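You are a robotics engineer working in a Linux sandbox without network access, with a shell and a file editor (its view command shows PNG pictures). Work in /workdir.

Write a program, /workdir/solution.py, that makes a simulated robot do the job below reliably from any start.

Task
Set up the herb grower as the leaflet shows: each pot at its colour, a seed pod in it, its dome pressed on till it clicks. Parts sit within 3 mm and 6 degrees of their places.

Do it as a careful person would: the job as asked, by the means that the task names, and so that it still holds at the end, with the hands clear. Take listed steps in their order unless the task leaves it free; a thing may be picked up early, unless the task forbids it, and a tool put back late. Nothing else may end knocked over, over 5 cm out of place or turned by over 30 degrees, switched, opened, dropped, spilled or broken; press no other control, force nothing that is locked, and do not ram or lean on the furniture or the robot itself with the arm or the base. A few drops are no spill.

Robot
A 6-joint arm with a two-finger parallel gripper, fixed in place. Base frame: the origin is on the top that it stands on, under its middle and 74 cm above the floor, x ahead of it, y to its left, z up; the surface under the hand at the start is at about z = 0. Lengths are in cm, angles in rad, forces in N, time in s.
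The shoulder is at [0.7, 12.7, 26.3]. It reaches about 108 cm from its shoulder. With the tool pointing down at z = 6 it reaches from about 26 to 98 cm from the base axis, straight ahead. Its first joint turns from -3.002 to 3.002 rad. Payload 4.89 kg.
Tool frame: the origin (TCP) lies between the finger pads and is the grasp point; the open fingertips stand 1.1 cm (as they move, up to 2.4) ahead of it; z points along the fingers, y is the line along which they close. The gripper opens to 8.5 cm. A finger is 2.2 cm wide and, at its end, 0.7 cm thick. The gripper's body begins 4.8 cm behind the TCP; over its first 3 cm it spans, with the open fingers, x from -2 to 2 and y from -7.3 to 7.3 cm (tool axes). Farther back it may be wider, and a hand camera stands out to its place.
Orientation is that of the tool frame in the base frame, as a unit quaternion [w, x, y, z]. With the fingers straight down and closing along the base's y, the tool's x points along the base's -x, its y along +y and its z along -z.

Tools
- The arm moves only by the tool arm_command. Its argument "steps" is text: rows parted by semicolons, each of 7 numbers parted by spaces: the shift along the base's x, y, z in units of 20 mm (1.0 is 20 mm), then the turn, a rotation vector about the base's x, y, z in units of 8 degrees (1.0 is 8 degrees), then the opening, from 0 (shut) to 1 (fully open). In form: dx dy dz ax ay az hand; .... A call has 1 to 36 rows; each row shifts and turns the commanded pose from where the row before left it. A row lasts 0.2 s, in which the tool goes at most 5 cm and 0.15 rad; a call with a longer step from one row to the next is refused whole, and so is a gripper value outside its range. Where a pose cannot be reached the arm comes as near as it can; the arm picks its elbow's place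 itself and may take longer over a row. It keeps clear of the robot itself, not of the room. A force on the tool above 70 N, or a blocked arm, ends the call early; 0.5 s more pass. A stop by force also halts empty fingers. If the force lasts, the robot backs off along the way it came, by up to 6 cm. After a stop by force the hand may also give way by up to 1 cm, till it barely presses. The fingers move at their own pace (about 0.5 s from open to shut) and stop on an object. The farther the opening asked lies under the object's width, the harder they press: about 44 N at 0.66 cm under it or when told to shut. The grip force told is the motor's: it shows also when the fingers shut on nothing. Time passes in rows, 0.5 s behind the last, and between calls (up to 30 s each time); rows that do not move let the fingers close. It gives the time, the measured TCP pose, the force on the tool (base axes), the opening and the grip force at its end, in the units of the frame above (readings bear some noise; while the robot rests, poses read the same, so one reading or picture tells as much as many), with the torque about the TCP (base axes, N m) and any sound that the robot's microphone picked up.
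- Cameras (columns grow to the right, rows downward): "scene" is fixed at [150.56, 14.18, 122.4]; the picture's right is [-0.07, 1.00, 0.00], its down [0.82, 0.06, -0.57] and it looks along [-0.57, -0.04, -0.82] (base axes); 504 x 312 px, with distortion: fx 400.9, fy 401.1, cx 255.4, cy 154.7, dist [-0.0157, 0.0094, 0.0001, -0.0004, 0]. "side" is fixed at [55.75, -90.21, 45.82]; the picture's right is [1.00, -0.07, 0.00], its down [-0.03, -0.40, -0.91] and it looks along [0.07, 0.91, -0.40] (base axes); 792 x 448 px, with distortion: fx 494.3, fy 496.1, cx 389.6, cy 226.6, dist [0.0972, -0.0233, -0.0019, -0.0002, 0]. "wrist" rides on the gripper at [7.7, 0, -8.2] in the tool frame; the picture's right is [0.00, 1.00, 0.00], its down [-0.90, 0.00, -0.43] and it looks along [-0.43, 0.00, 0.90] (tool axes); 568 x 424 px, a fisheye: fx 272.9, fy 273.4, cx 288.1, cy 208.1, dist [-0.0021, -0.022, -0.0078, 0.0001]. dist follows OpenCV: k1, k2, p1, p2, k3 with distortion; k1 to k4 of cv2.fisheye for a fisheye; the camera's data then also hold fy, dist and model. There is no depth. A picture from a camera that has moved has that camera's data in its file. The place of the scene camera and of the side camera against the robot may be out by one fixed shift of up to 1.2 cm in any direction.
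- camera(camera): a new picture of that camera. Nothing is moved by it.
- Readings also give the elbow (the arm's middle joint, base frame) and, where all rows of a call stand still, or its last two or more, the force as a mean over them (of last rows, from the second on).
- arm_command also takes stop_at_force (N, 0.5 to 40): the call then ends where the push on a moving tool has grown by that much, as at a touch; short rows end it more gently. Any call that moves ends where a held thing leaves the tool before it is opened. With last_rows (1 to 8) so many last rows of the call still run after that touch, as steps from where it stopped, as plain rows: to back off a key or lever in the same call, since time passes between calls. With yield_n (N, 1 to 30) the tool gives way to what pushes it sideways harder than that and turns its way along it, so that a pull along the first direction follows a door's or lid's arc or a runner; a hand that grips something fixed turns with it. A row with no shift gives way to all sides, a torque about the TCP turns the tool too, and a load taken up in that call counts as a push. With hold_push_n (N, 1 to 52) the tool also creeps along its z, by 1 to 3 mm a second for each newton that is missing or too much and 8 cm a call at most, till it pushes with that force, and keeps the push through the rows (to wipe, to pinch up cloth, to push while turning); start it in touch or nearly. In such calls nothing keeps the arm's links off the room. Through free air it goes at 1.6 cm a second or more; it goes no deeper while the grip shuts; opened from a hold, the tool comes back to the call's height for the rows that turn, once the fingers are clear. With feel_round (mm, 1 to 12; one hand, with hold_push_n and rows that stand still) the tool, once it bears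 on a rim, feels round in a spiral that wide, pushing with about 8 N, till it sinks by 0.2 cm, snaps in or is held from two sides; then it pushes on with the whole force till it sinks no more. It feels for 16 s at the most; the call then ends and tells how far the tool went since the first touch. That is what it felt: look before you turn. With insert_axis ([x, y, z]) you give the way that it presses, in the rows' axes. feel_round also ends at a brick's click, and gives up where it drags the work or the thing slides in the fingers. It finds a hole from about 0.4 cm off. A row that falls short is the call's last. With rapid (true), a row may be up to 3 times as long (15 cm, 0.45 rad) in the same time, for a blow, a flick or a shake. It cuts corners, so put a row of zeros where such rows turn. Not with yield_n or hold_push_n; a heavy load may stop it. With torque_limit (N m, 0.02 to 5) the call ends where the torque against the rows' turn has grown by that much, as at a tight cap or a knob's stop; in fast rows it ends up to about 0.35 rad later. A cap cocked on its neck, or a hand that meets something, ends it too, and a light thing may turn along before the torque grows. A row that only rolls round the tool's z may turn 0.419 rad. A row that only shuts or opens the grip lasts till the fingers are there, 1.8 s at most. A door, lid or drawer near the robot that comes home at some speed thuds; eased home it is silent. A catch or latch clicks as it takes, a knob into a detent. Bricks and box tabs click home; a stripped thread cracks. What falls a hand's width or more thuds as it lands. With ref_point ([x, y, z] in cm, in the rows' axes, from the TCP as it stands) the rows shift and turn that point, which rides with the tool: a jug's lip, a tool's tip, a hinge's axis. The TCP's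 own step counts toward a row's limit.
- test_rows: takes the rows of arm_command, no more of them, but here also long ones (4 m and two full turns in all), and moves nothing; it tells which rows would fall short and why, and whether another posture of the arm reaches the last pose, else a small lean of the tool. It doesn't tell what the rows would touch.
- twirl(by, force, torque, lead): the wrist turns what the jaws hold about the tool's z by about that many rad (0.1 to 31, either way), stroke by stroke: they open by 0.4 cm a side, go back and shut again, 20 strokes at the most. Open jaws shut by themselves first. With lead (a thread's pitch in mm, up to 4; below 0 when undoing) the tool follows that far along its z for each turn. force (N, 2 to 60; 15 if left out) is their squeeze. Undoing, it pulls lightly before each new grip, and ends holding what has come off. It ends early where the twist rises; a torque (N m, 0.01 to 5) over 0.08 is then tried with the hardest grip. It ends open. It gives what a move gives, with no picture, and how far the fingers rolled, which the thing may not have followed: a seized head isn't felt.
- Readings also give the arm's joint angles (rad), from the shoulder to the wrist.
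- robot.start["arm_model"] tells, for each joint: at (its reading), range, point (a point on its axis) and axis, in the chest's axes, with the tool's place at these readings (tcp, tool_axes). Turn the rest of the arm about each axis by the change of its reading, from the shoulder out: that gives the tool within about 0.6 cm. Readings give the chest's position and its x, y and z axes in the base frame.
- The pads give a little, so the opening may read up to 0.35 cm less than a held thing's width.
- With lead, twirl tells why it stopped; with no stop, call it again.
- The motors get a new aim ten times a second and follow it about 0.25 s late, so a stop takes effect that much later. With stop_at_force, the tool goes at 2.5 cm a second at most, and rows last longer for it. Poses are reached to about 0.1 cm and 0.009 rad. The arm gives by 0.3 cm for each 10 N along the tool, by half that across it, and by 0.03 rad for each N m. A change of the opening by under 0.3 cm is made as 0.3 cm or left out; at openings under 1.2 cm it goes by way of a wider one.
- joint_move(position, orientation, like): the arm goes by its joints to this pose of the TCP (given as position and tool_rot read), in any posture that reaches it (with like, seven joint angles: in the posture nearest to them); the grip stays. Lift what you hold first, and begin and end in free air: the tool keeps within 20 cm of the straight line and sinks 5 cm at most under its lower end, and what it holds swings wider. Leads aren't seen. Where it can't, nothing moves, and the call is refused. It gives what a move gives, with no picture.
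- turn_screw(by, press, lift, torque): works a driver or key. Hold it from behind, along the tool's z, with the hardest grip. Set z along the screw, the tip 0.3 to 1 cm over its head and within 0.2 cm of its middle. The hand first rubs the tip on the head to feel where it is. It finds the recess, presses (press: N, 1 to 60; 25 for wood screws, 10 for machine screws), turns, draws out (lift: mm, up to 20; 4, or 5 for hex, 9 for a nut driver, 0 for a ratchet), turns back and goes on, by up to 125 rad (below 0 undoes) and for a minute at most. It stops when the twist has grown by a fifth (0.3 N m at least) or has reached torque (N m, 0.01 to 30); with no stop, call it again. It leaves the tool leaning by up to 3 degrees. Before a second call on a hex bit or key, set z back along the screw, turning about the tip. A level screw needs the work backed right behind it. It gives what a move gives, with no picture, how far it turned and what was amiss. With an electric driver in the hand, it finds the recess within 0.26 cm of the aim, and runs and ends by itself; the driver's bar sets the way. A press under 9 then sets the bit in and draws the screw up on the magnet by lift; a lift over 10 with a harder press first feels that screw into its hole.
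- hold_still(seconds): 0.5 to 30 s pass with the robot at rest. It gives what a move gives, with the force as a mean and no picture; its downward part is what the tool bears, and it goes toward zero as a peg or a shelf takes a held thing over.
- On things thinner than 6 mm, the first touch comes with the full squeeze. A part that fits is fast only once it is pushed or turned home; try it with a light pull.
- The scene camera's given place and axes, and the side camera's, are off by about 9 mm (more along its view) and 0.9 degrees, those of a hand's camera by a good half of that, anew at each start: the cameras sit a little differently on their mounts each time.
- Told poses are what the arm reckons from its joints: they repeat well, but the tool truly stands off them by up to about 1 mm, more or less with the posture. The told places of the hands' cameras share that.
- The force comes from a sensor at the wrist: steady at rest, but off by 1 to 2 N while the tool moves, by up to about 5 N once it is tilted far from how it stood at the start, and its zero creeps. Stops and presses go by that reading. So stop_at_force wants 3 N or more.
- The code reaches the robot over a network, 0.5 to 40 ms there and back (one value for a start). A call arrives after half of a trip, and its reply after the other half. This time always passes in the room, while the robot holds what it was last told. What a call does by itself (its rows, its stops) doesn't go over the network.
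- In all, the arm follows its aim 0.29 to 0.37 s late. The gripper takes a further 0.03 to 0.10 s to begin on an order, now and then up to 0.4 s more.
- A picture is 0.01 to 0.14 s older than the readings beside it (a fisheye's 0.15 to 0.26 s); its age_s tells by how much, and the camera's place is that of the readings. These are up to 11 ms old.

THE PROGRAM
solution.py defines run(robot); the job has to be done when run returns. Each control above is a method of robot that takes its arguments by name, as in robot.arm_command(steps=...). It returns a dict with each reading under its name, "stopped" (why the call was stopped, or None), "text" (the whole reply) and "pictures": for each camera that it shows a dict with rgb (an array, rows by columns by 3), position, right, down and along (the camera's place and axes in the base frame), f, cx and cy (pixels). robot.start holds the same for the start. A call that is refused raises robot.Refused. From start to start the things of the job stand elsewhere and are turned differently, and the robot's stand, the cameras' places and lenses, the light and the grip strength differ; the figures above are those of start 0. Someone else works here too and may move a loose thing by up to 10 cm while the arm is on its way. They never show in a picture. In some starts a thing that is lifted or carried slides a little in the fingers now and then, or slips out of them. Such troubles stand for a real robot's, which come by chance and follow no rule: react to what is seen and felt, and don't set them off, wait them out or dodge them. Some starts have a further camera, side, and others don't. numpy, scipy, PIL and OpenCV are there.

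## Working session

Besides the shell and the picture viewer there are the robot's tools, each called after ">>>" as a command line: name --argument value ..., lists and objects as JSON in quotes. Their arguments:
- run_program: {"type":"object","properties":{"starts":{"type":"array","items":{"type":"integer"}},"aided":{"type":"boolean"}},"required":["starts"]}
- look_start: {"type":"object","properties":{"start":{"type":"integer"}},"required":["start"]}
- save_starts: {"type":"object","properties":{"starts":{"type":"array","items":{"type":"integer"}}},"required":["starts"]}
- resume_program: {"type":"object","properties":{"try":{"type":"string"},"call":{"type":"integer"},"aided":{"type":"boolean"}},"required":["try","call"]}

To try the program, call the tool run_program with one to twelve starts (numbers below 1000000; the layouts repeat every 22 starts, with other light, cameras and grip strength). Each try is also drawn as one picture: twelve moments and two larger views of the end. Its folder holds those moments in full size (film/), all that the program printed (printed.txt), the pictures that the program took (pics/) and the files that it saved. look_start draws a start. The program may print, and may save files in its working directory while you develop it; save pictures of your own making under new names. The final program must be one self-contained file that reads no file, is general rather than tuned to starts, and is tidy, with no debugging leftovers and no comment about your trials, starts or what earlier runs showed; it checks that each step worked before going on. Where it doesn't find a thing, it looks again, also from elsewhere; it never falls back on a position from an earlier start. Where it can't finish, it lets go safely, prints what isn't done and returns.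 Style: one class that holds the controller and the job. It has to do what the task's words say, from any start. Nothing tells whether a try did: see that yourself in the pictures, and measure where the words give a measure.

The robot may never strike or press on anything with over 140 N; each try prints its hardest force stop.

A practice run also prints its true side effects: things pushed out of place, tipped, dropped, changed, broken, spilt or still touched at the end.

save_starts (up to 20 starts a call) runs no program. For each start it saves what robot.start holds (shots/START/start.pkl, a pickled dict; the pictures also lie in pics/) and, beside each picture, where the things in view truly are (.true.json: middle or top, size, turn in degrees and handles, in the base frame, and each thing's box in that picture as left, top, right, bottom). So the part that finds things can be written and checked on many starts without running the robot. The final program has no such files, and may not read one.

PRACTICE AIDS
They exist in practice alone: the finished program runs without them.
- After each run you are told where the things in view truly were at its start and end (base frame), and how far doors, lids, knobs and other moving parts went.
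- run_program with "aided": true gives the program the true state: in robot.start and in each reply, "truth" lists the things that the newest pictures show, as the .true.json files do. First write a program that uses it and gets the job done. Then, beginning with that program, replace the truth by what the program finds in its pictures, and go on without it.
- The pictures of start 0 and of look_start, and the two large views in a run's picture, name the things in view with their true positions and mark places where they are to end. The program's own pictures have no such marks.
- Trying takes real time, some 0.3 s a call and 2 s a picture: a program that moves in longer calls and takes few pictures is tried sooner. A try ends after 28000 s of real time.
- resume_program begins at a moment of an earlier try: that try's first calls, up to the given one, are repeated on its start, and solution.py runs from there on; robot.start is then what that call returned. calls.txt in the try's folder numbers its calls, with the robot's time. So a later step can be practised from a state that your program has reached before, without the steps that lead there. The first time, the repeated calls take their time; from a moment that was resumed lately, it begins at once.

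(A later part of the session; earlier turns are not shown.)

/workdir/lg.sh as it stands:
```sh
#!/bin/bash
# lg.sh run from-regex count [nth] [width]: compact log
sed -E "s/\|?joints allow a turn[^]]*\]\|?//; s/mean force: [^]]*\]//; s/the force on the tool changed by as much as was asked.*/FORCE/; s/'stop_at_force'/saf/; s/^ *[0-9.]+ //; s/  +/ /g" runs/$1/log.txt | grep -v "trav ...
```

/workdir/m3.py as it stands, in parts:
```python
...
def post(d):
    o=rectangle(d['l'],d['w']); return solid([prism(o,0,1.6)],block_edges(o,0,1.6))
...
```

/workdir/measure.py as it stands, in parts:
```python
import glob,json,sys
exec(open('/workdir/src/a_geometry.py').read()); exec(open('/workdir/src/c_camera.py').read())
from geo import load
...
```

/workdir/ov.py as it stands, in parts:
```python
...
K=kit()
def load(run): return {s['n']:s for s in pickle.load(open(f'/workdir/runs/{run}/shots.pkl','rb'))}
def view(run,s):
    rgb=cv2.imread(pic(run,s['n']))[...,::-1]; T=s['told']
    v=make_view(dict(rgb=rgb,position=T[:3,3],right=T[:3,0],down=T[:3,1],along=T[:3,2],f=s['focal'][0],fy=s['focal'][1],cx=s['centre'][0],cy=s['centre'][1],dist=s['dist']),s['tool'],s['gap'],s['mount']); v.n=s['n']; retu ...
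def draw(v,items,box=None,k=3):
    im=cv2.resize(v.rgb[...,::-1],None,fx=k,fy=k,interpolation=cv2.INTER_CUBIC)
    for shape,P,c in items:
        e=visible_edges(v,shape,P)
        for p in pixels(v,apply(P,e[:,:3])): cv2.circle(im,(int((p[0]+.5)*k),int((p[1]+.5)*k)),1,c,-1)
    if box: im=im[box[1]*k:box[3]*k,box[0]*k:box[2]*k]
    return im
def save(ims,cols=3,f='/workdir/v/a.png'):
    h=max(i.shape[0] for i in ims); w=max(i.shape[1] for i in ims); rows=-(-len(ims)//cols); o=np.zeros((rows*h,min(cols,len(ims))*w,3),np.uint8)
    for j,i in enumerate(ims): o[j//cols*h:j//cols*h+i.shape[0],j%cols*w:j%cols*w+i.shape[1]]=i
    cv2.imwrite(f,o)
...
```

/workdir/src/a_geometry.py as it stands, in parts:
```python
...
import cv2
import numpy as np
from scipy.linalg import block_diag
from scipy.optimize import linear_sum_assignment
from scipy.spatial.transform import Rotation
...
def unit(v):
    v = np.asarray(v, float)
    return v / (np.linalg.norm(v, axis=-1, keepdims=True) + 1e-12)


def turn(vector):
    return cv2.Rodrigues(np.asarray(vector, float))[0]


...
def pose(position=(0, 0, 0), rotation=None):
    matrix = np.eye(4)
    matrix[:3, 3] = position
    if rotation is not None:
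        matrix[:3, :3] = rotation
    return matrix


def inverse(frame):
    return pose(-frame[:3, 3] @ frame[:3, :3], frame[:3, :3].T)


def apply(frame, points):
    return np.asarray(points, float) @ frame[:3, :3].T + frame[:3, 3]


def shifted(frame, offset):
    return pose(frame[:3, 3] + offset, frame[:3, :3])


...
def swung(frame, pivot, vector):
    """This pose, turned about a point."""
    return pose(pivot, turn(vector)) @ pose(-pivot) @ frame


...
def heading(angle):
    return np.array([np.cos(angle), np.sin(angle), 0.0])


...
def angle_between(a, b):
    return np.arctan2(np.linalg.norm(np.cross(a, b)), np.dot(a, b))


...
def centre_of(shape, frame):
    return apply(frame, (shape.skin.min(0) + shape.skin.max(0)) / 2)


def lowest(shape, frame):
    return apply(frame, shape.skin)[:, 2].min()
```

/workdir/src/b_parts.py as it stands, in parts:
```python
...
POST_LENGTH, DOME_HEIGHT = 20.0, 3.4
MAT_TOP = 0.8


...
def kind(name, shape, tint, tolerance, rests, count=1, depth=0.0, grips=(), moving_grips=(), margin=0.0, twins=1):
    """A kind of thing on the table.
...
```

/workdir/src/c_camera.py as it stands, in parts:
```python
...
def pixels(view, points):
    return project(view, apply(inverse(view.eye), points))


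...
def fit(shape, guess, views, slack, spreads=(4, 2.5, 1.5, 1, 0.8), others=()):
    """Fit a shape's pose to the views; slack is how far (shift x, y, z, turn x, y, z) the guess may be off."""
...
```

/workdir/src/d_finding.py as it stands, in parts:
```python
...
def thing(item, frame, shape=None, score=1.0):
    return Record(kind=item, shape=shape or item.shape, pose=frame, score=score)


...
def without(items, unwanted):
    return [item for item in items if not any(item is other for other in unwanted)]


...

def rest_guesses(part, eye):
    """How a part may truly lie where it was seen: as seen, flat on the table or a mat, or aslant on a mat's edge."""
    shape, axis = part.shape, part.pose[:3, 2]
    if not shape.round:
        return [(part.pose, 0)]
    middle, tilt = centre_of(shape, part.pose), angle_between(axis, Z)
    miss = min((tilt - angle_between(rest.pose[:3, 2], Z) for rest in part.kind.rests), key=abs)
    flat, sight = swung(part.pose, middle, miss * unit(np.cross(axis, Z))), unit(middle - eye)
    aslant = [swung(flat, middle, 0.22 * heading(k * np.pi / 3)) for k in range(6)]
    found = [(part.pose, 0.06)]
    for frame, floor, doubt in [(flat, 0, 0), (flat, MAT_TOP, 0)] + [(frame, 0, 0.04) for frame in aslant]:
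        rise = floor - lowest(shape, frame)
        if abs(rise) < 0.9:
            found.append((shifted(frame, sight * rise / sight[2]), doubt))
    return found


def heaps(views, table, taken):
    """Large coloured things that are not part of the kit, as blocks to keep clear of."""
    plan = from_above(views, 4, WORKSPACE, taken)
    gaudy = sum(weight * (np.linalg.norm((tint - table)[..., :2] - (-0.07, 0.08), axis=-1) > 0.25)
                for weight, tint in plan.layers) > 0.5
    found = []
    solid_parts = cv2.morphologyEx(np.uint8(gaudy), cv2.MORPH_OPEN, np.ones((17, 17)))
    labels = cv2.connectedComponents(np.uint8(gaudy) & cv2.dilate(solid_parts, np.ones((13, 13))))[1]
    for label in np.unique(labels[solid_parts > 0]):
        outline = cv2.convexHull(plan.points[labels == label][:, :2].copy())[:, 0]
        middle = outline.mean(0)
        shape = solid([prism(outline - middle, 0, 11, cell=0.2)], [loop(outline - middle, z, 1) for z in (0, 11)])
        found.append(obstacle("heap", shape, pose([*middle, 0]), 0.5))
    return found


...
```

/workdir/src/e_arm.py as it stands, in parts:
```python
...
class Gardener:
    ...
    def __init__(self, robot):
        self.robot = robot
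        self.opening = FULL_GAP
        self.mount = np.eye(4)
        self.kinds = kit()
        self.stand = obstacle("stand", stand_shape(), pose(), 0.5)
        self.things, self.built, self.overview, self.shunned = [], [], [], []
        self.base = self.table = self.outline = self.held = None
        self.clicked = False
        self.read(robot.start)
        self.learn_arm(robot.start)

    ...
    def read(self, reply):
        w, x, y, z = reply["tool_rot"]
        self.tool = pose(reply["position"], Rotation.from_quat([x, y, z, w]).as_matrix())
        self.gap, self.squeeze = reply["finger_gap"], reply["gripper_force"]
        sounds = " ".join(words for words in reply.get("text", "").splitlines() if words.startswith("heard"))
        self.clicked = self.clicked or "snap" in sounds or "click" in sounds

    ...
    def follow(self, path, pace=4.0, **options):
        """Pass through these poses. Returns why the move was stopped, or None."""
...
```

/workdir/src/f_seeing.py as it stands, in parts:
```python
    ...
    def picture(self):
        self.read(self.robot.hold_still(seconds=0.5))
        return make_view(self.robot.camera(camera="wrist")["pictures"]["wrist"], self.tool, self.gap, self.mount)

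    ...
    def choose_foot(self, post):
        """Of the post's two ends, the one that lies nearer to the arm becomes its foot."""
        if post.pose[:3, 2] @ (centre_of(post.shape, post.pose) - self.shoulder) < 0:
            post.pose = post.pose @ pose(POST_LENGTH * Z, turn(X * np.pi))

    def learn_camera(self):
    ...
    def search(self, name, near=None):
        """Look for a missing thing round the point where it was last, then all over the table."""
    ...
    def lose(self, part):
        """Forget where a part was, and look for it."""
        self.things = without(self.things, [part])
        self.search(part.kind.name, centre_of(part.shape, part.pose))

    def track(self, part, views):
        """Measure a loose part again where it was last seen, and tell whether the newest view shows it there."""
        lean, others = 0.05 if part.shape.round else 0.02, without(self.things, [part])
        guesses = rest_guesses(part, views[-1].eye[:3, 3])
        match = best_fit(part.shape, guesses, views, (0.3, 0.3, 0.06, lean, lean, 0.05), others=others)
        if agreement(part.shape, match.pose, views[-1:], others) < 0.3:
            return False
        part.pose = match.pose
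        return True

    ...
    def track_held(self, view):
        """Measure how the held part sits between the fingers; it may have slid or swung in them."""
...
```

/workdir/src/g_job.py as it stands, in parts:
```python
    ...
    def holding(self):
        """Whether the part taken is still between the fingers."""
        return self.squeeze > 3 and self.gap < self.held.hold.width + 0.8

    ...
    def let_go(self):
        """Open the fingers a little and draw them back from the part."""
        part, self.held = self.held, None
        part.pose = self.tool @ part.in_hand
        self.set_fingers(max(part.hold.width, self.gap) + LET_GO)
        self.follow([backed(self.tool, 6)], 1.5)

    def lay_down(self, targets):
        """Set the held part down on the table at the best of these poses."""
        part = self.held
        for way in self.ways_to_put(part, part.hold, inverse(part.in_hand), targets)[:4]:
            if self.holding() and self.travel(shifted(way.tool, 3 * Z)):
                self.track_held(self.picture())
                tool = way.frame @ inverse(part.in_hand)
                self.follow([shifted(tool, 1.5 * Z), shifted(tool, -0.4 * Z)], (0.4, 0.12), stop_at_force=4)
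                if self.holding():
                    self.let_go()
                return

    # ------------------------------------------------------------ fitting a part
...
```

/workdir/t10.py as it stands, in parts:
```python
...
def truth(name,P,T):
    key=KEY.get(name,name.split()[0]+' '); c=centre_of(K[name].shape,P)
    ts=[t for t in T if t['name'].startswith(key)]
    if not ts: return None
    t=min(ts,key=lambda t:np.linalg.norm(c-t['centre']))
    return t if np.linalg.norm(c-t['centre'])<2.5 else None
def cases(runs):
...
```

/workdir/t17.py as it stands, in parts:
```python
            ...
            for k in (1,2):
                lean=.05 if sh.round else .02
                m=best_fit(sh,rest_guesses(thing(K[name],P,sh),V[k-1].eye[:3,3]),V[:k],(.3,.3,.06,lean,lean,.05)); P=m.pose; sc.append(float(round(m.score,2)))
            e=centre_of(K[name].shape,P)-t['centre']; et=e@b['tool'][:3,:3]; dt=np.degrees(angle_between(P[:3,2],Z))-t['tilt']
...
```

```bash
cd /workdir && ./lg.sh 015_start113 '>> install post' 75 1 190
```

```text
c422 >> install post base<49.56 2.16 0.01 tilt0.0 yaw148.2> (0.00,4.60,3.50)
c422 >> take plan(post<88.73 31.05 2.24 tilt89.9 yaw47.2> c-2.55 lean-110 <95.85 25.15 4.33 tilt159.8 yaw140.0>)
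c423 . 20 [93.83 26.48 10.85] F [-1.10 0.90 -0.20] gap 3.60 0.00 
c425 track post<88.85 31.14 2.24 tilt90.1 yaw53.9> (pic89) -> True TRUE[96.7, 24.9, 2.4] y51.0 t90 err[-0.09 -0.07 -0.18]
c426 . 9 {saf: 5} [95.18 25.79 7.15] F [-1.20 0.50 -0.10] gap 3.60 0.20 
c428 track post<88.87 31.18 2.23 tilt90.1 yaw52.8> (pic89,pic90) -> True TRUE[96.7, 24.9, 2.4] y51.0 t90 err[-0.09 -0.05 -0.18]
c429 . 11 {saf: 5} [95.94 25.37 4.26] F [-1.20 1.00 -0.50] gap 3.60 0.00 
c430 . 2 [95.94 25.38 4.28] F [-0.80 0.90 0.20] gap 1.60 31.10 
c431 . 5 [95.95 25.38 8.34] F [-1.00 0.20 -1.20] gap 1.60 30.70 
c431 >> lay_down (R,R,R,R,..8)
c432 . 16 [70.25 4.91 5.77] F [-1.30 0.60 -0.30] gap 1.60 30.70 
c434 note held fit0.56<63.74 11.35 3.71 tilt90.2 yaw-178.0> <63.76 11.34 3.71 tilt89.7 yaw-84.2>
c434 track_held pic91 -> None TRUE[71.0, 4.3, 3.7] y45.0 t90 err[-0.15 0.02 -0.03] in_hand<9.31 -0.01 -1.21 tilt69.5 yaw0.0>
c435 . 20 {saf: 4} [70.21 5.02 2.95] F [-0.90 0.20 0.30] gap 1.60 30.70 stopped in row 19: FORCE
c436 . 2 [70.20 5.02 2.94] F [-1.30 -0.20 -0.20] gap 2.40 0.00 
c437 . 4 [68.60 6.53 8.58] F [-1.40 1.20 -0.60] gap 2.40 0.00 
c437 lay_down -> None 
c437 >> take plan(post<63.78 11.54 0.89 tilt90.4 yaw115.9> c0.45 lean-45 <72.12 3.12 2.64 tilt134.6 yaw134.9>)
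c438 . 13 [75.69 -0.46 7.51] F [-0.20 -0.10 0.70] gap 3.60 0.10 
c440 track post<63.83 11.44 0.89 tilt90.8 yaw122.2> (pic92) -> True TRUE[70.9, 4.4, 0.8] y45.0 t90 err[-0.03 -0.06 -0.06]
c441 . 9 {saf: 5} [73.67 1.52 4.65] F [0.70 0.50 1.00] gap 3.60 0.00 
c443 track post<63.97 11.33 0.86 tilt91.7 yaw127.0> (pic92,pic93) -> True TRUE[70.9, 4.4, 0.8] y45.0 t90 err[0.09 -0.18 -0.23]
c444 . 11 {saf: 5} [72.37 2.84 2.39] F [0.50 0.10 1.10] gap 3.60 0.10 
c445 . 2 [72.31 2.82 2.40] F [0.30 -0.10 4.40] gap 1.60 38.40 
c446 . 5 [72.28 2.82 6.33] F [-0.10 0.00 -0.60] gap 1.60 38.70 
c447 . 22 [46.18 -3.20 23.87] F [-1.30 0.50 0.90] gap 1.60 37.60 
c449 note held fit0.62<47.10 -1.56 11.96 tilt0.1 yaw58.2> <47.14 -1.58 11.97 tilt0.2 yaw58.3>
c449 track_held pic94 -> None TRUE[47.1, -1.7, 21.9] y148.0 t2 err[-0.02 0.12 0.06] in_hand<7.09 0.04 9.74 tilt135.0 yaw-180.0>
c449 track_seat pic94 post -> <47.06 -1.82 3.49 tilt0.2 yaw148.5> 
c450 . 2 [46.09 -3.38 21.79] F [-1.90 0.70 1.30] gap 1.60 38.70 
c451 . 6 {saf: 4} [46.14 -3.40 19.50] F [-1.50 0.10 0.20] gap 1.60 38.60 
c453 note held fit0.59<47.06 -1.84 7.61 tilt0.2 yaw57.7> <47.06 -1.85 7.61 tilt0.3 yaw57.7>
c453 track_held pic95 -> None TRUE[47.1, -2.0, 17.5] y148.0 t1 err[-0.04 0.19 0.11] in_hand<7.10 0.05 9.74 tilt135.1 yaw-180.0>
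c453 track_seat pic95 post -> <47.06 -1.57 3.43 tilt0.6 yaw149.9> 
c454 . 4 [46.10 -3.02 19.04] F [-1.50 0.70 1.00] gap 1.60 38.40 
c455 . 4 [46.00 -3.00 19.02] F [-1.30 0.90 1.80] gap 1.60 38.30 
c456 . 4 [46.11 -3.05 19.09] F [-1.30 0.50 1.10] gap 1.60 38.20 
c457 . 13 {saf: 4} [46.12 -3.08 19.01] F [-1.50 0.30 1.40] gap 1.60 38.30 stopped in row 3: FORCE
c457 note height 4.07 [0.00 0.00 0.00]
c458 . 2 [46.11 -3.06 19.60] F [-1.30 0.00 0.40] gap 1.60 38.10 
c460 note held fit0.51<47.00 -1.39 7.12 tilt0.2 yaw57.8> <47.00 -1.39 7.12 tilt0.3 yaw57.8>
c460 track_held pic96 -> None TRUE[47.1, -1.6, 17.6] y148.0 t2 err[-0.09 0.18 -0.48] in_hand<7.50 0.05 10.14 tilt135.1 yaw-180.0>
c460 track_seat pic96 post -> <46.90 -0.51 3.26 tilt2.1 yaw153.2> 
c461 . 5 [45.60 -1.69 19.02] F [-2.70 0.40 11.70] gap 1.60 38.80 
c462 . 4 [45.79 -1.73 19.02] F [-5.20 1.70 28.00] gap 1.60 38.00 
c463 . 4 [45.68 -1.74 18.88] F [-4.40 2.40 36.30] gap 1.60 38.60 
c464 . 14 {saf: 4} [45.65 -1.61 18.54] F [-1.00 0.70 0.60] gap 1.60 38.10 stopped in row 4: FORCE
c464 note height 4.00 [0.00 0.00 0.00]
c465 . 2 [45.64 -1.59 19.16] F [-2.00 0.00 0.20] gap 1.60 38.50 
c467 track_base pic97 -> False 
c467 insert -> False 
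c467 >> find_base
c468 . 14 [43.33 1.56 37.29] F [-0.20 0.30 -0.50] gap 1.60 38.00 
c471 . 8 [45.49 -2.20 37.26] F [-0.60 1.40 -1.30] gap 1.60 38.80 
c474 . 14 [44.59 5.80 37.24] F [-0.30 -0.10 -0.10] gap 1.60 38.70 
c476 find_base -> None 
c477 . 32 [47.99 -0.47 22.00] F [0.90 0.70 -0.10] gap 1.60 38.30 
c479 track_base pic101 -> False 
c479 insert -> False 
c480 . 8 [57.97 -0.50 27.09] F [1.00 0.70 -0.10] gap 1.60 38.60 
c480 >> lay_down (R,R,R,R)
c481 . 29 [72.87 1.72 5.65] F [0.80 0.20 0.20] gap 1.60 37.90 
c483 note held fit0.69<63.87 10.84 2.50 tilt84.2 yaw-42.8> <63.77 10.96 3.69 tilt89.7 yaw-6.5>
c483 track_held pic102 -> None TRUE[71.9, 2.9, 3.9] y45.0 t88 err[-1.00 0.89 -0.39] in_hand<6.89 0.04 11.23 tilt140.6 yaw-180.0>
c484 . 24 {saf: 4} [72.94 1.83 2.94] F [0.80 1.20 0.20] gap 1.60 38.50 stopped in row 20: FORCE
c485 . 2 [72.94 1.83 2.93] F [0.70 1.20 0.80] gap 2.36 0.10 
c486 . 4 [76.20 -1.44 6.79] F [0.20 0.80 -0.30] gap 2.36 0.10 
c486 lay_down -> None 
c486 >> take plan(post<63.78 11.11 1.09 tilt89.8 yaw-68.9> c3.15 lean-45 <72.12 2.73 2.97 tilt135.2 yaw134.8>)
c487 . 1 [75.62 -0.72 7.92] F [0.80 0.80 0.80] gap 3.56 0.10 
c489 track post<63.77 11.11 1.08 tilt90.5 yaw145.1> (pic103) -> True TRUE[71.8, 3.1, 0.8] y45.0 t90 err[-1.01 0.90 0.20]
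c490 . 9 {saf: 5} [73.57 1.14 4.96] F [0.40 0.30 0.90] gap 3.56 0.00 
c492 track post<63.70 11.13 1.06 tilt91.8 yaw137.9> (pic103,pic104) -> True TRUE[71.8, 3.1, 0.8] y45.0 t90 err[-1.06 0.94 -0.05]
c493 . 11 {saf: 5} [72.11 2.63 2.52] F [0.60 0.60 0.20] gap 3.56 0.10 
c494 . 2 [72.11 2.62 2.53] F [0.80 0.30 0.70] gap 1.60 31.90 
```

```bash
cd /workdir && python3 - <<'EOF'
import pickle,numpy as np
S=pickle.load(open('runs/015_start113/shots.pkl','rb'))
for s in S[60:98:6]: print(s['n'],np.linalg.det(s['things'][0][1])-1)
EOF
for s in 107 131; do echo == $s; grep -n ">> install dome" runs/015_start$s/log.txt | cut -c1-60; done; ./lg.sh 015_start131 '>> install dome' 60 4 170
```

```text
61 -3.200494558264211e-08
67 -8.641331753489467e-07
73 -2.3331333624976303e-05
79 -0.00020996240705029035
85 -0.001888075409068657
91 -0.016864908624319663
97 -0.3682338676408987
== 107
433: 492.0 c302 >> install dome green pot<51.56 -0.63 3.45 t
488: 550.6 c338 >> install dome purple pot<55.33 3.96 3.44 t
533: 596.8 c367 >> install dome yellow pot<59.18 8.58 3.45 t
591: 658.7 c406 >> install dome red pot<62.96 13.22 3.46 til
== 131
444: 506.3 c324 >> install dome green pot<42.60 -6.41 3.45 t
490: 555.0 c354 >> install dome purple pot<47.12 -2.43 3.45 
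536: 601.0 c384 >> install dome yellow pot<51.72 1.50 3.45 t
592: 657.0 c421 >> install dome red pot<56.29 5.43 3.46 tilt
c421 >> install dome red pot<56.29 5.43 3.46 tilt0.1 yaw40.9> (0,0,3.90)
c421 >> take plan(dome<21.87 -30.45 0.44 tilt2.1 yaw0.0> c0.20 lean0 <21.75 -30.46 3.51 tilt177.9 yaw90.0>)
c422 . 16 [21.52 -30.51 10.55] F [-0.40 0.80 0.10] gap 6.36 0.00 
c424 track dome<21.81 -30.22 0.81 tilt0.2 yaw0.0> (pic91) -> True TRUE[21.8, -30.3, 2.5] y117.0 t0 err[0.03 0.07 -0.11]
c425 . 8 {saf: 5} [21.76 -30.20 6.84] F [0.10 0.60 -0.80] gap 6.36 0.10 
c427 track dome<21.82 -30.22 0.81 tilt0.3 yaw0.0> (pic91,pic92) -> True TRUE[21.8, -30.3, 2.5] y117.0 t0 err[0.03 0.07 -0.11]
c428 . 10 {saf: 5} [21.75 -30.23 3.90] F [-0.10 0.30 -0.20] gap 6.36 0.00 
c429 . 2 [21.75 -30.23 3.93] F [0.20 0.20 -0.30] gap 4.52 16.20 
c430 . 4 [21.76 -30.20 6.90] F [-0.30 -0.20 -1.00] gap 4.52 16.10 
c431 . 21 [56.30 5.48 16.77] F [-0.20 -0.20 -0.80] gap 4.52 16.20 
c433 note held fit0.63<56.33 5.49 13.70 tilt0.1 yaw-4.2> <56.29 5.46 13.68 tilt0.4 yaw-4.2>
c433 track_held pic93 -> None TRUE[56.3, 5.5, 15.4] y-157.0 t0 err[0.05 -0.03 -0.12] in_hand<-0.02 0.03 3.07 tilt179.6 yaw180.0>
c433 track_seat pic93 dome -> <56.38 5.52 7.43 tilt0.2 yaw40.9> 
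c434 . 2 [56.38 5.47 14.84] F [0.00 -0.20 -0.40] gap 4.52 16.50 
c435 . 6 {saf: 4} [56.34 5.44 12.60] F [0.30 -0.20 -0.20] gap 4.68 26.30 
c437 note held fit0.68<56.35 5.50 9.52 tilt0.2 yaw-4.8> <56.37 5.48 9.53 tilt0.2 yaw-4.8>
c437 track_held pic94 -> None TRUE[56.3, 5.5, 11.2] y-158.0 t0 err[0.06 -0.02 -0.10] in_hand<0.00 0.05 3.08 tilt179.9 yaw180.0>
c437 track_seat pic94 dome -> <56.68 5.93 7.63 tilt0.6 yaw41.1> 
c438 . 4 [56.66 5.95 12.67] F [-0.20 0.20 -0.20] gap 4.68 26.90 
c439 . 4 [56.72 5.85 12.76] F [0.00 0.00 -0.10] gap 4.68 26.60 
c440 . 4 [56.71 5.87 12.63] F [-0.60 0.40 -0.60] gap 4.68 26.10 
c441 . 12 {saf: 4} [56.72 5.91 12.29] F [0.10 0.50 0.10] gap 4.68 26.20 stopped in row 6: FORCE
c441 note height 1.49 [0.00 0.00 0.00]
c442 . 2 [56.70 5.92 12.89] F [0.40 0.10 -0.70] gap 4.68 27.10 
c444 track_base pic95 -> False 
c444 insert -> False 
c444 >> find_base
c445 . 10 [43.77 0.79 38.47] F [0.40 0.30 -1.00] gap 4.68 26.20 
c448 . 8 [45.87 -3.71 38.52] F [0.00 0.80 -0.50] gap 4.68 26.10 
c451 . 14 [45.52 5.30 38.47] F [-0.10 0.20 -0.70] gap 4.68 26.70 
c453 find_base -> None 
c454 . 11 [57.32 6.68 17.67] F [0.20 0.30 0.00] gap 4.68 26.60 
c456 track_base pic99 -> False 
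c456 insert -> False 
c457 . 1 [57.32 6.67 17.69] F [0.10 0.40 0.10] gap 4.68 26.80 
c457 >> lay_down (R)
c458 . 10 [69.98 -11.26 6.24] F [0.30 0.40 0.00] gap 4.68 27.00 
c460 note held fit0.34<70.05 -11.21 3.01 tilt0.7 yaw-14.9> <70.00 -11.19 3.00 tilt0.1 yaw-14.9>
c460 track_held pic100 -> None TRUE[70.0, -11.2, 4.9] y-167.0 t1 err[0.08 -0.04 -0.31] in_hand<-0.05 0.05 3.27 tilt179.2 yaw180.0>
c461 . 20 {saf: 4} [69.87 -11.19 3.11] F [0.10 0.40 -0.10] gap 4.68 26.80 stopped in row 20: FORCE
c462 . 2 [69.87 -11.19 3.10] F [0.40 0.80 -0.40] gap 5.48 0.00 
c463 . 4 [69.76 -11.19 9.08] F [-0.30 0.10 -0.70] gap 5.48 0.10 
c463 lay_down -> None 
c463 >> take plan(dome<69.98 -11.18 -0.16 tilt0.3 yaw-14.9> c-2.00 lean0 <69.98 -11.17 2.91 tilt179.7 yaw150.1>)
c464 . 2 [69.98 -11.07 9.93] F [-0.20 0.50 -0.30] gap 6.36 0.00 
c466 track dome<69.98 -11.18 0.01 tilt0.6 yaw-14.9> (pic101) -> True TRUE[69.9, -11.2, 1.7] y-167.0 t0 err[0.09 0.02 -0.11]
c467 . 8 {saf: 5} [69.98 -11.14 6.09] F [0.20 0.70 -0.60] gap 6.36 0.10 
c469 track dome<69.99 -11.19 0.01 tilt0.7 yaw-14.9> (pic101,pic102) -> True TRUE[69.9, -11.2, 1.7] y-167.0 t0 err[0.09 0.01 -0.11]
c470 . 11 {saf: 5} [69.98 -11.16 3.03] F [0.00 0.40 -0.10] gap 6.36 0.00 
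c471 . 2 [69.97 -11.16 3.06] F [0.30 0.90 0.30] gap 4.60 19.70 
c472 . 4 [69.91 -11.15 6.02] F [0.20 0.70 -0.50] gap 4.60 20.20 
c473 . 11 [57.29 6.74 17.45] F [-0.20 0.20 -0.80] gap 4.60 20.10 
c475 track_base pic103 -> False 
c475 insert -> False 
c475 >> find_base
c476 . 10 [44.02 0.79 38.67] F [0.30 0.50 -0.90] gap 4.60 19.80 
c479 . 8 [46.09 -3.73 38.67] F [0.10 1.30 -0.30] gap 4.60 20.10 
c482 . 14 [45.73 5.22 38.74] F [-0.20 0.30 -0.90] gap 4.60 19.70 
c484 find_base -> None 
c485 . 10 [58.66 8.54 18.30] F [-0.10 0.20 -0.80] gap 4.60 19.80 
```

```bash
cd /workdir && python3 - <<'EOF'
def sub(f,a,b):
    s=open(f).read(); assert s.count(a)==1,(f,a,s.count(a)); open(f,'w').write(s.replace(a,b))
sub('src/a_geometry.py','''def inverse(frame):
    return pose(-frame[:3, 3] @ frame[:3, :3], frame[:3, :3].T)


''','')
sub('src/a_geometry.py','import numpy as np\n','import numpy as np\nfrom numpy.linalg import inv as inverse\n')
s=open('src/d_finding.py').read()
a=s.index('def rest_guesses'); b=s.index('def heaps')
s=s[:a]+'''def rest_guesses(part, eye):
    """How a part may truly lie where it was seen: as seen, flat on a floor, or aslant on a mat's edge."""
    shape, middle = part.shape, centre_of(part.shape, part.pose)
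    ups = [(part.pose @ twin)[:3, :3] @ rest.pose[2, :3] for rest in part.kind.rests for twin in part.kind.twins]
    flat, sight = swung(part.pose, middle, np.cross(max(ups, key=lambda up: up[2]), Z)), unit(middle - eye)
    lies = [(flat, floor, 0) for floor in FLOORS]
    if shape.round:
        lies += [(swung(flat, middle, 0.22 * heading(k * np.pi / 3)), 0, 0.04) for k in range(6)]
    found = [(part.pose, 0.08)]
    for frame, floor, doubt in lies:
        rise = floor - lowest(shape, frame)
        if abs(rise) < (0.75 if shape.round else 0.4):
            found.append((shifted(frame, sight * rise / sight[2]), doubt))
    return found


'''+s[b:]
open('src/d_finding.py','w').write(s)
sub('src/b_parts.py','MAT_TOP = 0.8\n','MAT_TOP, RAIL_TOP = 0.8, 1.6\nFLOORS = (0.0, MAT_TOP, RAIL_TOP)\n')
sub('src/f_seeing.py','''        lean, others = 0.05 if part.shape.round else 0.02, without(self.things, [part])
''','''        lean, others = 0.13 / part.shape.reach, without(self.things, [part])
''')
sub('src/f_seeing.py','(0.3, 0.3, 0.06, lean, lean, 0.05)','(0.3, 0.3, 0.04, lean, lean, 0.05)')
EOF
sed -i 's/lean=.05 if sh.round else .02/lean=.13\/sh.reach/; s/(.3,.3,.06,lean/(.3,.3,.04,lean/' t17.py; python3 t17.py 014_start{2,7,19,0} 015_start{102,107,119,104,113,131} | cut -c1-110 | tail -32
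cat > t21.py <<'EOF'
from t10 import *
for run,n,s,first,k in cases(sys.argv[1:]):
    if k>2: continue
    name=s['held'][0]; P=s['tool']@first; t=truth(name,P,s['truth'])
    if t:
        e=(centre_of(K[name].shape,P)-t['centre'])+(.12*Z if name=='dome' else 0); dt=np.degrees(angle_between(P[:3,2],Z))-t['tilt']
        if abs(e[2])>.25 or np.abs(e).max()>.35 or abs(dt)>3: print(run[4:],n,k,name,np.round(e,2),t['tilt'],round(dt,1))
EOF
echo; python3 t21.py 015_start{102,107,119,104,113,131} | head -40
```

```text
014_start19 51 pod [ 0.26 -0.14  0.01] 3.5 0 0.3 [0.69, 0.66]
014_start19 66 pod [ 0.27 -0.08 -0.  ] 1.4 85 -0.1 [0.64, 0.62]
014_start19 69 pod [0.12 0.07 0.04] 1.4 85 -0.6 [0.58, 0.59]
014_start19 74 dome [ 0.23 -0.02 -0.23] 2.3 15 -2.1 [0.54, 0.54]
014_start0 31 purple pot [-0.03  0.24  0.01] 2.1 75 0.1 [0.62, 0.6]
015_start102 66 pod [0.01 0.01 0.01] 2.2 85 -0.3 [0.65, 0.66]
015_start102 92 post [ 0.16 -0.11  0.01] 2.4 90 -0.1 [0.78, 0.75]
015_start102 100 post [ 0.15 -0.23 -0.05] 0.8 90 0.2 [0.74, 0.68]
015_start107 61 pod [ 0.11 -0.06  0.03] 1.4 85 -0.8 [0.75, 0.69]
015_start107 64 pod [-0.    0.03  0.02] 1.4 85 -0.4 [0.66, 0.65]
015_start107 69 dome [-0.1   0.08  0.08] 2.3 15 -14.4 [0.51, 0.46]
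015_start119 92 post [-0.08  0.06  0.01] 2.4 90 -0.1 [0.52, 0.49]
015_start119 95 post [ 0.06  0.16 -0.05] 0.8 90 0.1 [0.67, 0.63]
015_start119 106 post [ 0.05  0.07 -0.04] 0.8 90 0.2 [0.81, 0.8]
015_start119 110 post [ 0.05  0.05 -0.03] 0.8 90 0.1 [0.81, 0.76]
015_start104 86 post [ 0.02 -0.   -0.07] 2.4 90 0.3 [0.83, 0.81]
015_start104 89 post [ 0.04  0.1  -0.03] 0.8 90 0.1 [0.68, 0.6]
015_start104 101 post [-0.27 -0.05 -0.66] 0.8 90 1.6 [0.79, 0.76]
015_start104 109 post [ 0.    0.2  -0.04] 0.8 90 0.1 [0.68, 0.61]
015_start113 66 pod [-0.06 -0.01 -0.02] 2.2 85 0.1 [0.69, 0.71]
015_start113 91 post [-0.15 -0.06 -0.08] 2.4 90 0.4 [0.68, 0.66]
015_start113 94 post [ 0.01 -0.1  -0.04] 0.8 90 0.2 [0.77, 0.67]
015_start113 105 post [-1.19  1.08 -0.02] 0.8 90 0.1 [0.64, 0.63]
015_start131 77 dome [ 0.02  0.02 -0.13] 2.2 12 0.2 [0.64, 0.74]
deck 10 mean [ 0.01  0.03 -0.02  0.1   0.85  0.21] sd [0.09 0.05 0.03 0.03 0.02 0.03] minscore 0.81
gauge 10 mean [ 0.02  0.03 -0.    0.39  0.54  0.56] sd [0.08 0.05 0.01 0.15 0.04 0.05] minscore 0.49
pot 40 mean [-0.05  0.01 -0.    0.29  0.66  0.54] sd [0.1  0.07 0.02 0.14 0.04 0.04] minscore 0.56
pod 42 mean [-0.06  0.05 -0.01  0.18  0.65  0.37] sd [0.09 0.07 0.02 0.25 0.05 0.04] minscore 0.54
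dome 36 mean [-0.05  0.03  0.11 -0.15  0.74  0.25] sd [0.08 0.07 0.04 2.44 0.07 0.02] minscore 0.46
post 13 mean [0.01 0.02 0.12 0.25 0.68 0.11] sd [0.34 0.08 0.35 0.4  0.09 0.02] minscore 0.49

start107 69 1 dome [-0.09  0.06  0.31] 13 -12.6
start107 70 2 dome [-0.06  0.09  0.3 ] 14 -13.6
start119 92 1 post [-0.12 -0.01  0.37] 93 -3.2
start104 101 1 post [ 0.52 -0.34 -0.33] 2 -1.9
start104 102 2 post [ 0.   -0.03 -0.76] 59 1.5
start104 109 1 post [-0.28 -0.44 -0.25] 1 -0.7
start104 110 2 post [ 0.11  0.04 -0.56] 52 1.5
start113 105 1 post [-1.17 -0.1  -0.91] 51 1.9
start113 106 2 post [-0.8  -0.87 -0.9 ] 51 2.5
```

```bash
cd /workdir && cat > t22.py <<'EOF'
from t10 import *
ims=[]
for run,n in [('015_start107',67),('014_start19',72),('015_start131',75)]:
    S=load(run); s=S[n]; V=[view(run,s),view(run,S[n+1])]; tip=apply(s['tool'],6*Z); sh=K['dome'].shape
    P=min([P for m,P in s['things'] if m=='dome'],key=lambda P:np.linalg.norm(P[:3,3]-tip)); t=truth('dome',P,s['truth']); print(n,t['centre'],t['tilt'],np.round(centre_of(sh,P),2),np.round(P[:3,2],2))
    c=pixels(V[0],np.array([t['centre']]))[0].astype(int); R=[]
    for g,d in rest_guesses(thing(K['dome'],P),V[0].eye[:3,3]):
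        m=fit(sh,g,V[:1],(.3,.3,.04,.034,.034,.05)); m2=fit(sh,m.pose,V[:1],(.3,.3,.1,.1,.1,.05),(2.5,1.5,1,.8)); R.append((m2.score,m,m2))
        print('  ',np.round(g[:3,2],2),'%.2f'%m.score,np.round(m.pose[:3,2],2),'%.2f'%m2.score,np.round(m2.pose[:3,2],2),'low %.2f'%lowest(sh,m2.pose))
    b=max(R,key=lambda r:r[0])
    ims.append(draw(V[0],[(sh,b[2].pose,(0,0,255))],(c[0]-70,c[1]-70,c[0]+70,c[1]+70),3))
save(ims)
EOF
python3 t22.py
```

```text
67 [47.4, -44.0, 2.3] 15 [ 47.43 -44.26   1.96] [ 0.07 -0.08  0.99]
   [ 0.07 -0.08  0.99] 0.44 [ 0.07 -0.09  0.99] 0.59 [ 0.08 -0.15  0.99] low -0.02
   [ 0. -0.  1.] 0.35 [0. 0. 1.] 0.35 [0.01 0.   1.  ] low -0.01
   [ 0. -0.  1.] 0.45 [-0. -0.  1.] 0.47 [-0.02 -0.01  1.  ] low 0.73
   [ 0.   -0.22  0.98] 0.51 [ 0.   -0.21  0.98] 0.51 [ 0.   -0.21  0.98] low 0.02
   [ 0.19 -0.11  0.98] 0.39 [ 0.19 -0.11  0.98] 0.55 [ 0.14 -0.15  0.98] low 0.03
   [0.19 0.11 0.98] 0.33 [0.19 0.11 0.98] 0.33 [0.18 0.12 0.98] low 0.01
   [0.   0.22 0.98] 0.35 [0.   0.22 0.97] 0.36 [0.   0.21 0.98] low 0.02
   [-0.19  0.11  0.98] 0.37 [-0.19  0.12  0.97] 0.42 [-0.22  0.1   0.97] low -0.06
   [-0.19 -0.11  0.98] 0.39 [-0.19 -0.11  0.98] 0.40 [-0.17 -0.1   0.98] low 0.04
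72 [47.4, -44.0, 2.3] 15 [ 47.59 -44.64   1.86] [ 0.08 -0.03  1.  ]
   [ 0.08 -0.03  1.  ] 0.32 [ 0.08 -0.02  1.  ] 0.45 [ 0.07 -0.07  1.  ] low 0.04
   [ 0. -0.  1.] 0.34 [0.   0.01 1.  ] 0.40 [ 0.   -0.01  1.  ] low -0.02
   [ 0. -0.  1.] 0.40 [-0.    0.01  1.  ] 0.52 [-0.   -0.03  1.  ] low 0.74
   [ 0.   -0.22  0.98] 0.54 [ 0.02 -0.2   0.98] 0.61 [ 0.03 -0.2   0.98] low 0.04
   [ 0.19 -0.11  0.98] 0.37 [ 0.19 -0.1   0.98] 0.53 [ 0.17 -0.14  0.98] low 0.00
   [0.19 0.11 0.98] 0.23 [0.19 0.11 0.97] 0.24 [0.19 0.11 0.98] low -0.01
   [0.   0.22 0.98] 0.37 [0.   0.23 0.97] 0.38 [0.01 0.23 0.97] low -0.02
   [-0.19  0.11  0.98] 0.31 [-0.19  0.12  0.97] 0.44 [-0.21  0.11  0.97] low -0.06
   [-0.19 -0.11  0.98] 0.35 [-0.18 -0.1   0.98] 0.41 [-0.17 -0.1   0.98] low 0.03
75 [41.5, -52.5, 2.2] 12 [ 41.55 -52.84   1.93] [ 0.04 -0.07  1.  ]
   [ 0.04 -0.07  1.  ] 0.51 [ 0.04 -0.07  1.  ] 0.58 [ 0.05 -0.1   0.99] low 0.07
   [ 0. -0.  1.] 0.46 [-0.    0.01  1.  ] 0.47 [0. 0. 1.] low -0.00
   [ 0. -0.  1.] 0.51 [0. 0. 1.] 0.59 [-0.   -0.03  1.  ] low 0.73
   [ 0.   -0.22  0.98] 0.63 [ 0.01 -0.21  0.98] 0.78 [ 0.07 -0.2   0.98] low 0.02
   [ 0.19 -0.11  0.98] 0.45 [ 0.19 -0.11  0.98] 0.52 [ 0.15 -0.15  0.98] low 0.00
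   [0.19 0.11 0.98] 0.36 [0.19 0.11 0.98] 0.35 [0.18 0.11 0.98] low 0.00
   [0.   0.22 0.98] 0.33 [0.   0.23 0.97] 0.38 [0.02 0.19 0.98] low 0.04
   [-0.19  0.11  0.98] 0.37 [-0.19  0.11  0.97] 0.42 [-0.2   0.07  0.98] low 0.00
   [-0.19 -0.11  0.98] 0.36 [-0.19 -0.11  0.98] 0.44 [-0.17 -0.1   0.98] low 0.04
```

View /workdir/v/a.png

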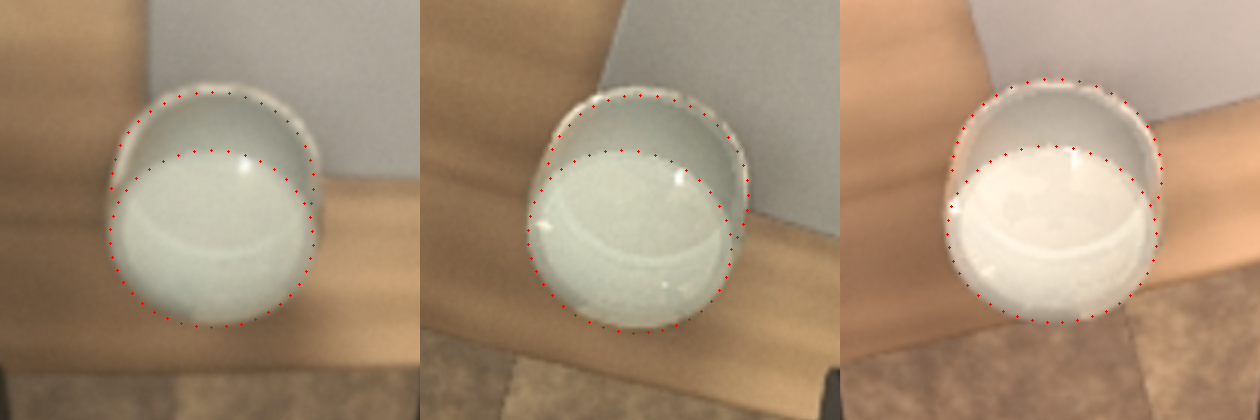

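```bash
cd /workdir && python3 - <<'EOF'
def sub(f,a,b):
    s=open(f).read(); assert s.count(a)==1,(f,a,s.count(a)); open(f,'w').write(s.replace(a,b))
sub('src/d_finding.py','''(swung(flat, middle, 0.22 * heading(k * np.pi / 3)), 0, 0.04) for k in range(6)]''','''(swung(flat, middle, (0.2 + k % 2 * 0.07) * heading(k * np.pi / 12)), 0, 0.04) for k in range(24)]''')
sub('src/f_seeing.py','''        lean, others = 0.13 / part.shape.reach, without(self.things, [part])
''','''        lean, others = 0.05 if part.shape.round else 0.008, without(self.things, [part])
''')
EOF
sed -i 's/lean=.13\/sh.reach/lean=.05 if sh.round else .008/' t17.py; python3 t17.py 014_start{2,7,19,0} 015_start{102,107,119,104,113,131} | cut -c1-110 | grep -v " post \|pod \[" | tail -32
```

```text
014_start19 74 dome [ 0.16 -0.01 -0.13] 2.3 15 -0.3 [0.8, 0.8]
014_start0 31 purple pot [-0.02  0.24  0.02] 2.1 75 0.0 [0.62, 0.6]
015_start107 69 dome [ 0.05  0.   -0.14] 2.3 15 0.1 [0.73, 0.73]
015_start131 77 dome [ 0.01  0.   -0.17] 2.2 12 -0.1 [0.75, 0.78]
deck 10 mean [ 0.01  0.03 -0.02  0.1   0.85  0.2 ] sd [0.09 0.05 0.03 0.03 0.02 0.02] minscore 0.81
gauge 10 mean [ 0.04  0.03 -0.01  0.81  0.55  1.68] sd [0.09 0.05 0.01 0.31 0.03 0.12] minscore 0.52
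pot 40 mean [-0.05  0.01 -0.    0.44  0.66  1.66] sd [0.1  0.07 0.02 0.22 0.04 0.09] minscore 0.56
pod 42 mean [-0.05  0.05 -0.02  0.26  0.65  1.19] sd [0.09 0.07 0.05 0.28 0.05 0.11] minscore 0.54
dome 36 mean [-0.05  0.03  0.11  0.33  0.76  0.76] sd [0.07 0.07 0.02 0.22 0.05 0.05] minscore 0.65
post 13 mean [-0.    0.02  0.13  0.3   0.69  0.1 ] sd [0.34 0.08 0.35 0.4  0.09 0.02] minscore 0.49
```

```bash
cd /workdir && python3 - <<'EOF'
def sub(f,a,b):
    s=open(f).read(); assert s.count(a)==1,(f,a,s.count(a)); open(f,'w').write(s.replace(a,b))
sub('src/f_seeing.py','''        """Of the post's two ends, the one that lies nearer to the arm becomes its foot."""
        if post.pose[:3, 2] @ (centre_of(post.shape, post.pose) - self.shoulder) < 0:
            post.pose = post.pose @ pose(POST_LENGTH * Z, turn(X * np.pi))
''','''        """Of the post's two ends, the one that first lay nearer to the arm is its foot."""
        if self.post_axis is None:
            self.post_axis = centre_of(post.shape, post.pose) - self.shoulder
        if post.pose[:3, 2] @ self.post_axis < 0:
            post.pose = post.pose @ pose(POST_LENGTH * Z, turn(X * np.pi))
''')
sub('src/f_seeing.py','''        self.things = without(self.things, [part])
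        self.search(''','''        self.things = without(self.things, [part])
        if part.kind.name == "post":
            self.post_axis = part.pose[:3, 2]
        self.search(''')
sub('src/e_arm.py','self.outline = self.held = None','self.outline = self.held = self.post_axis = None')
sub('src/g_job.py','''                self.track_held(self.picture())
                tool = way.frame @ inverse(part.in_hand)
                self.follow([shifted(tool, 1.5 * Z), shifted(tool, -0.4 * Z)], (0.4, 0.12), stop_at_force=4)
                if self.holding():
                    self.let_go()
                return
''','''                self.follow([shifted(way.tool, 1.2 * Z), shifted(way.tool, -0.6 * Z)], (0.3, 0.12), stop_at_force=4)
                self.let_go()
                self.lose(part)
                return
''')
sub('src/g_job.py','"""Set the held part down on the table at the best of these poses."""','"""Set the held part down on the table at the best of these poses, and look how it lies."""')
EOF
./build.sh
```

```text
1546 solution.py
```

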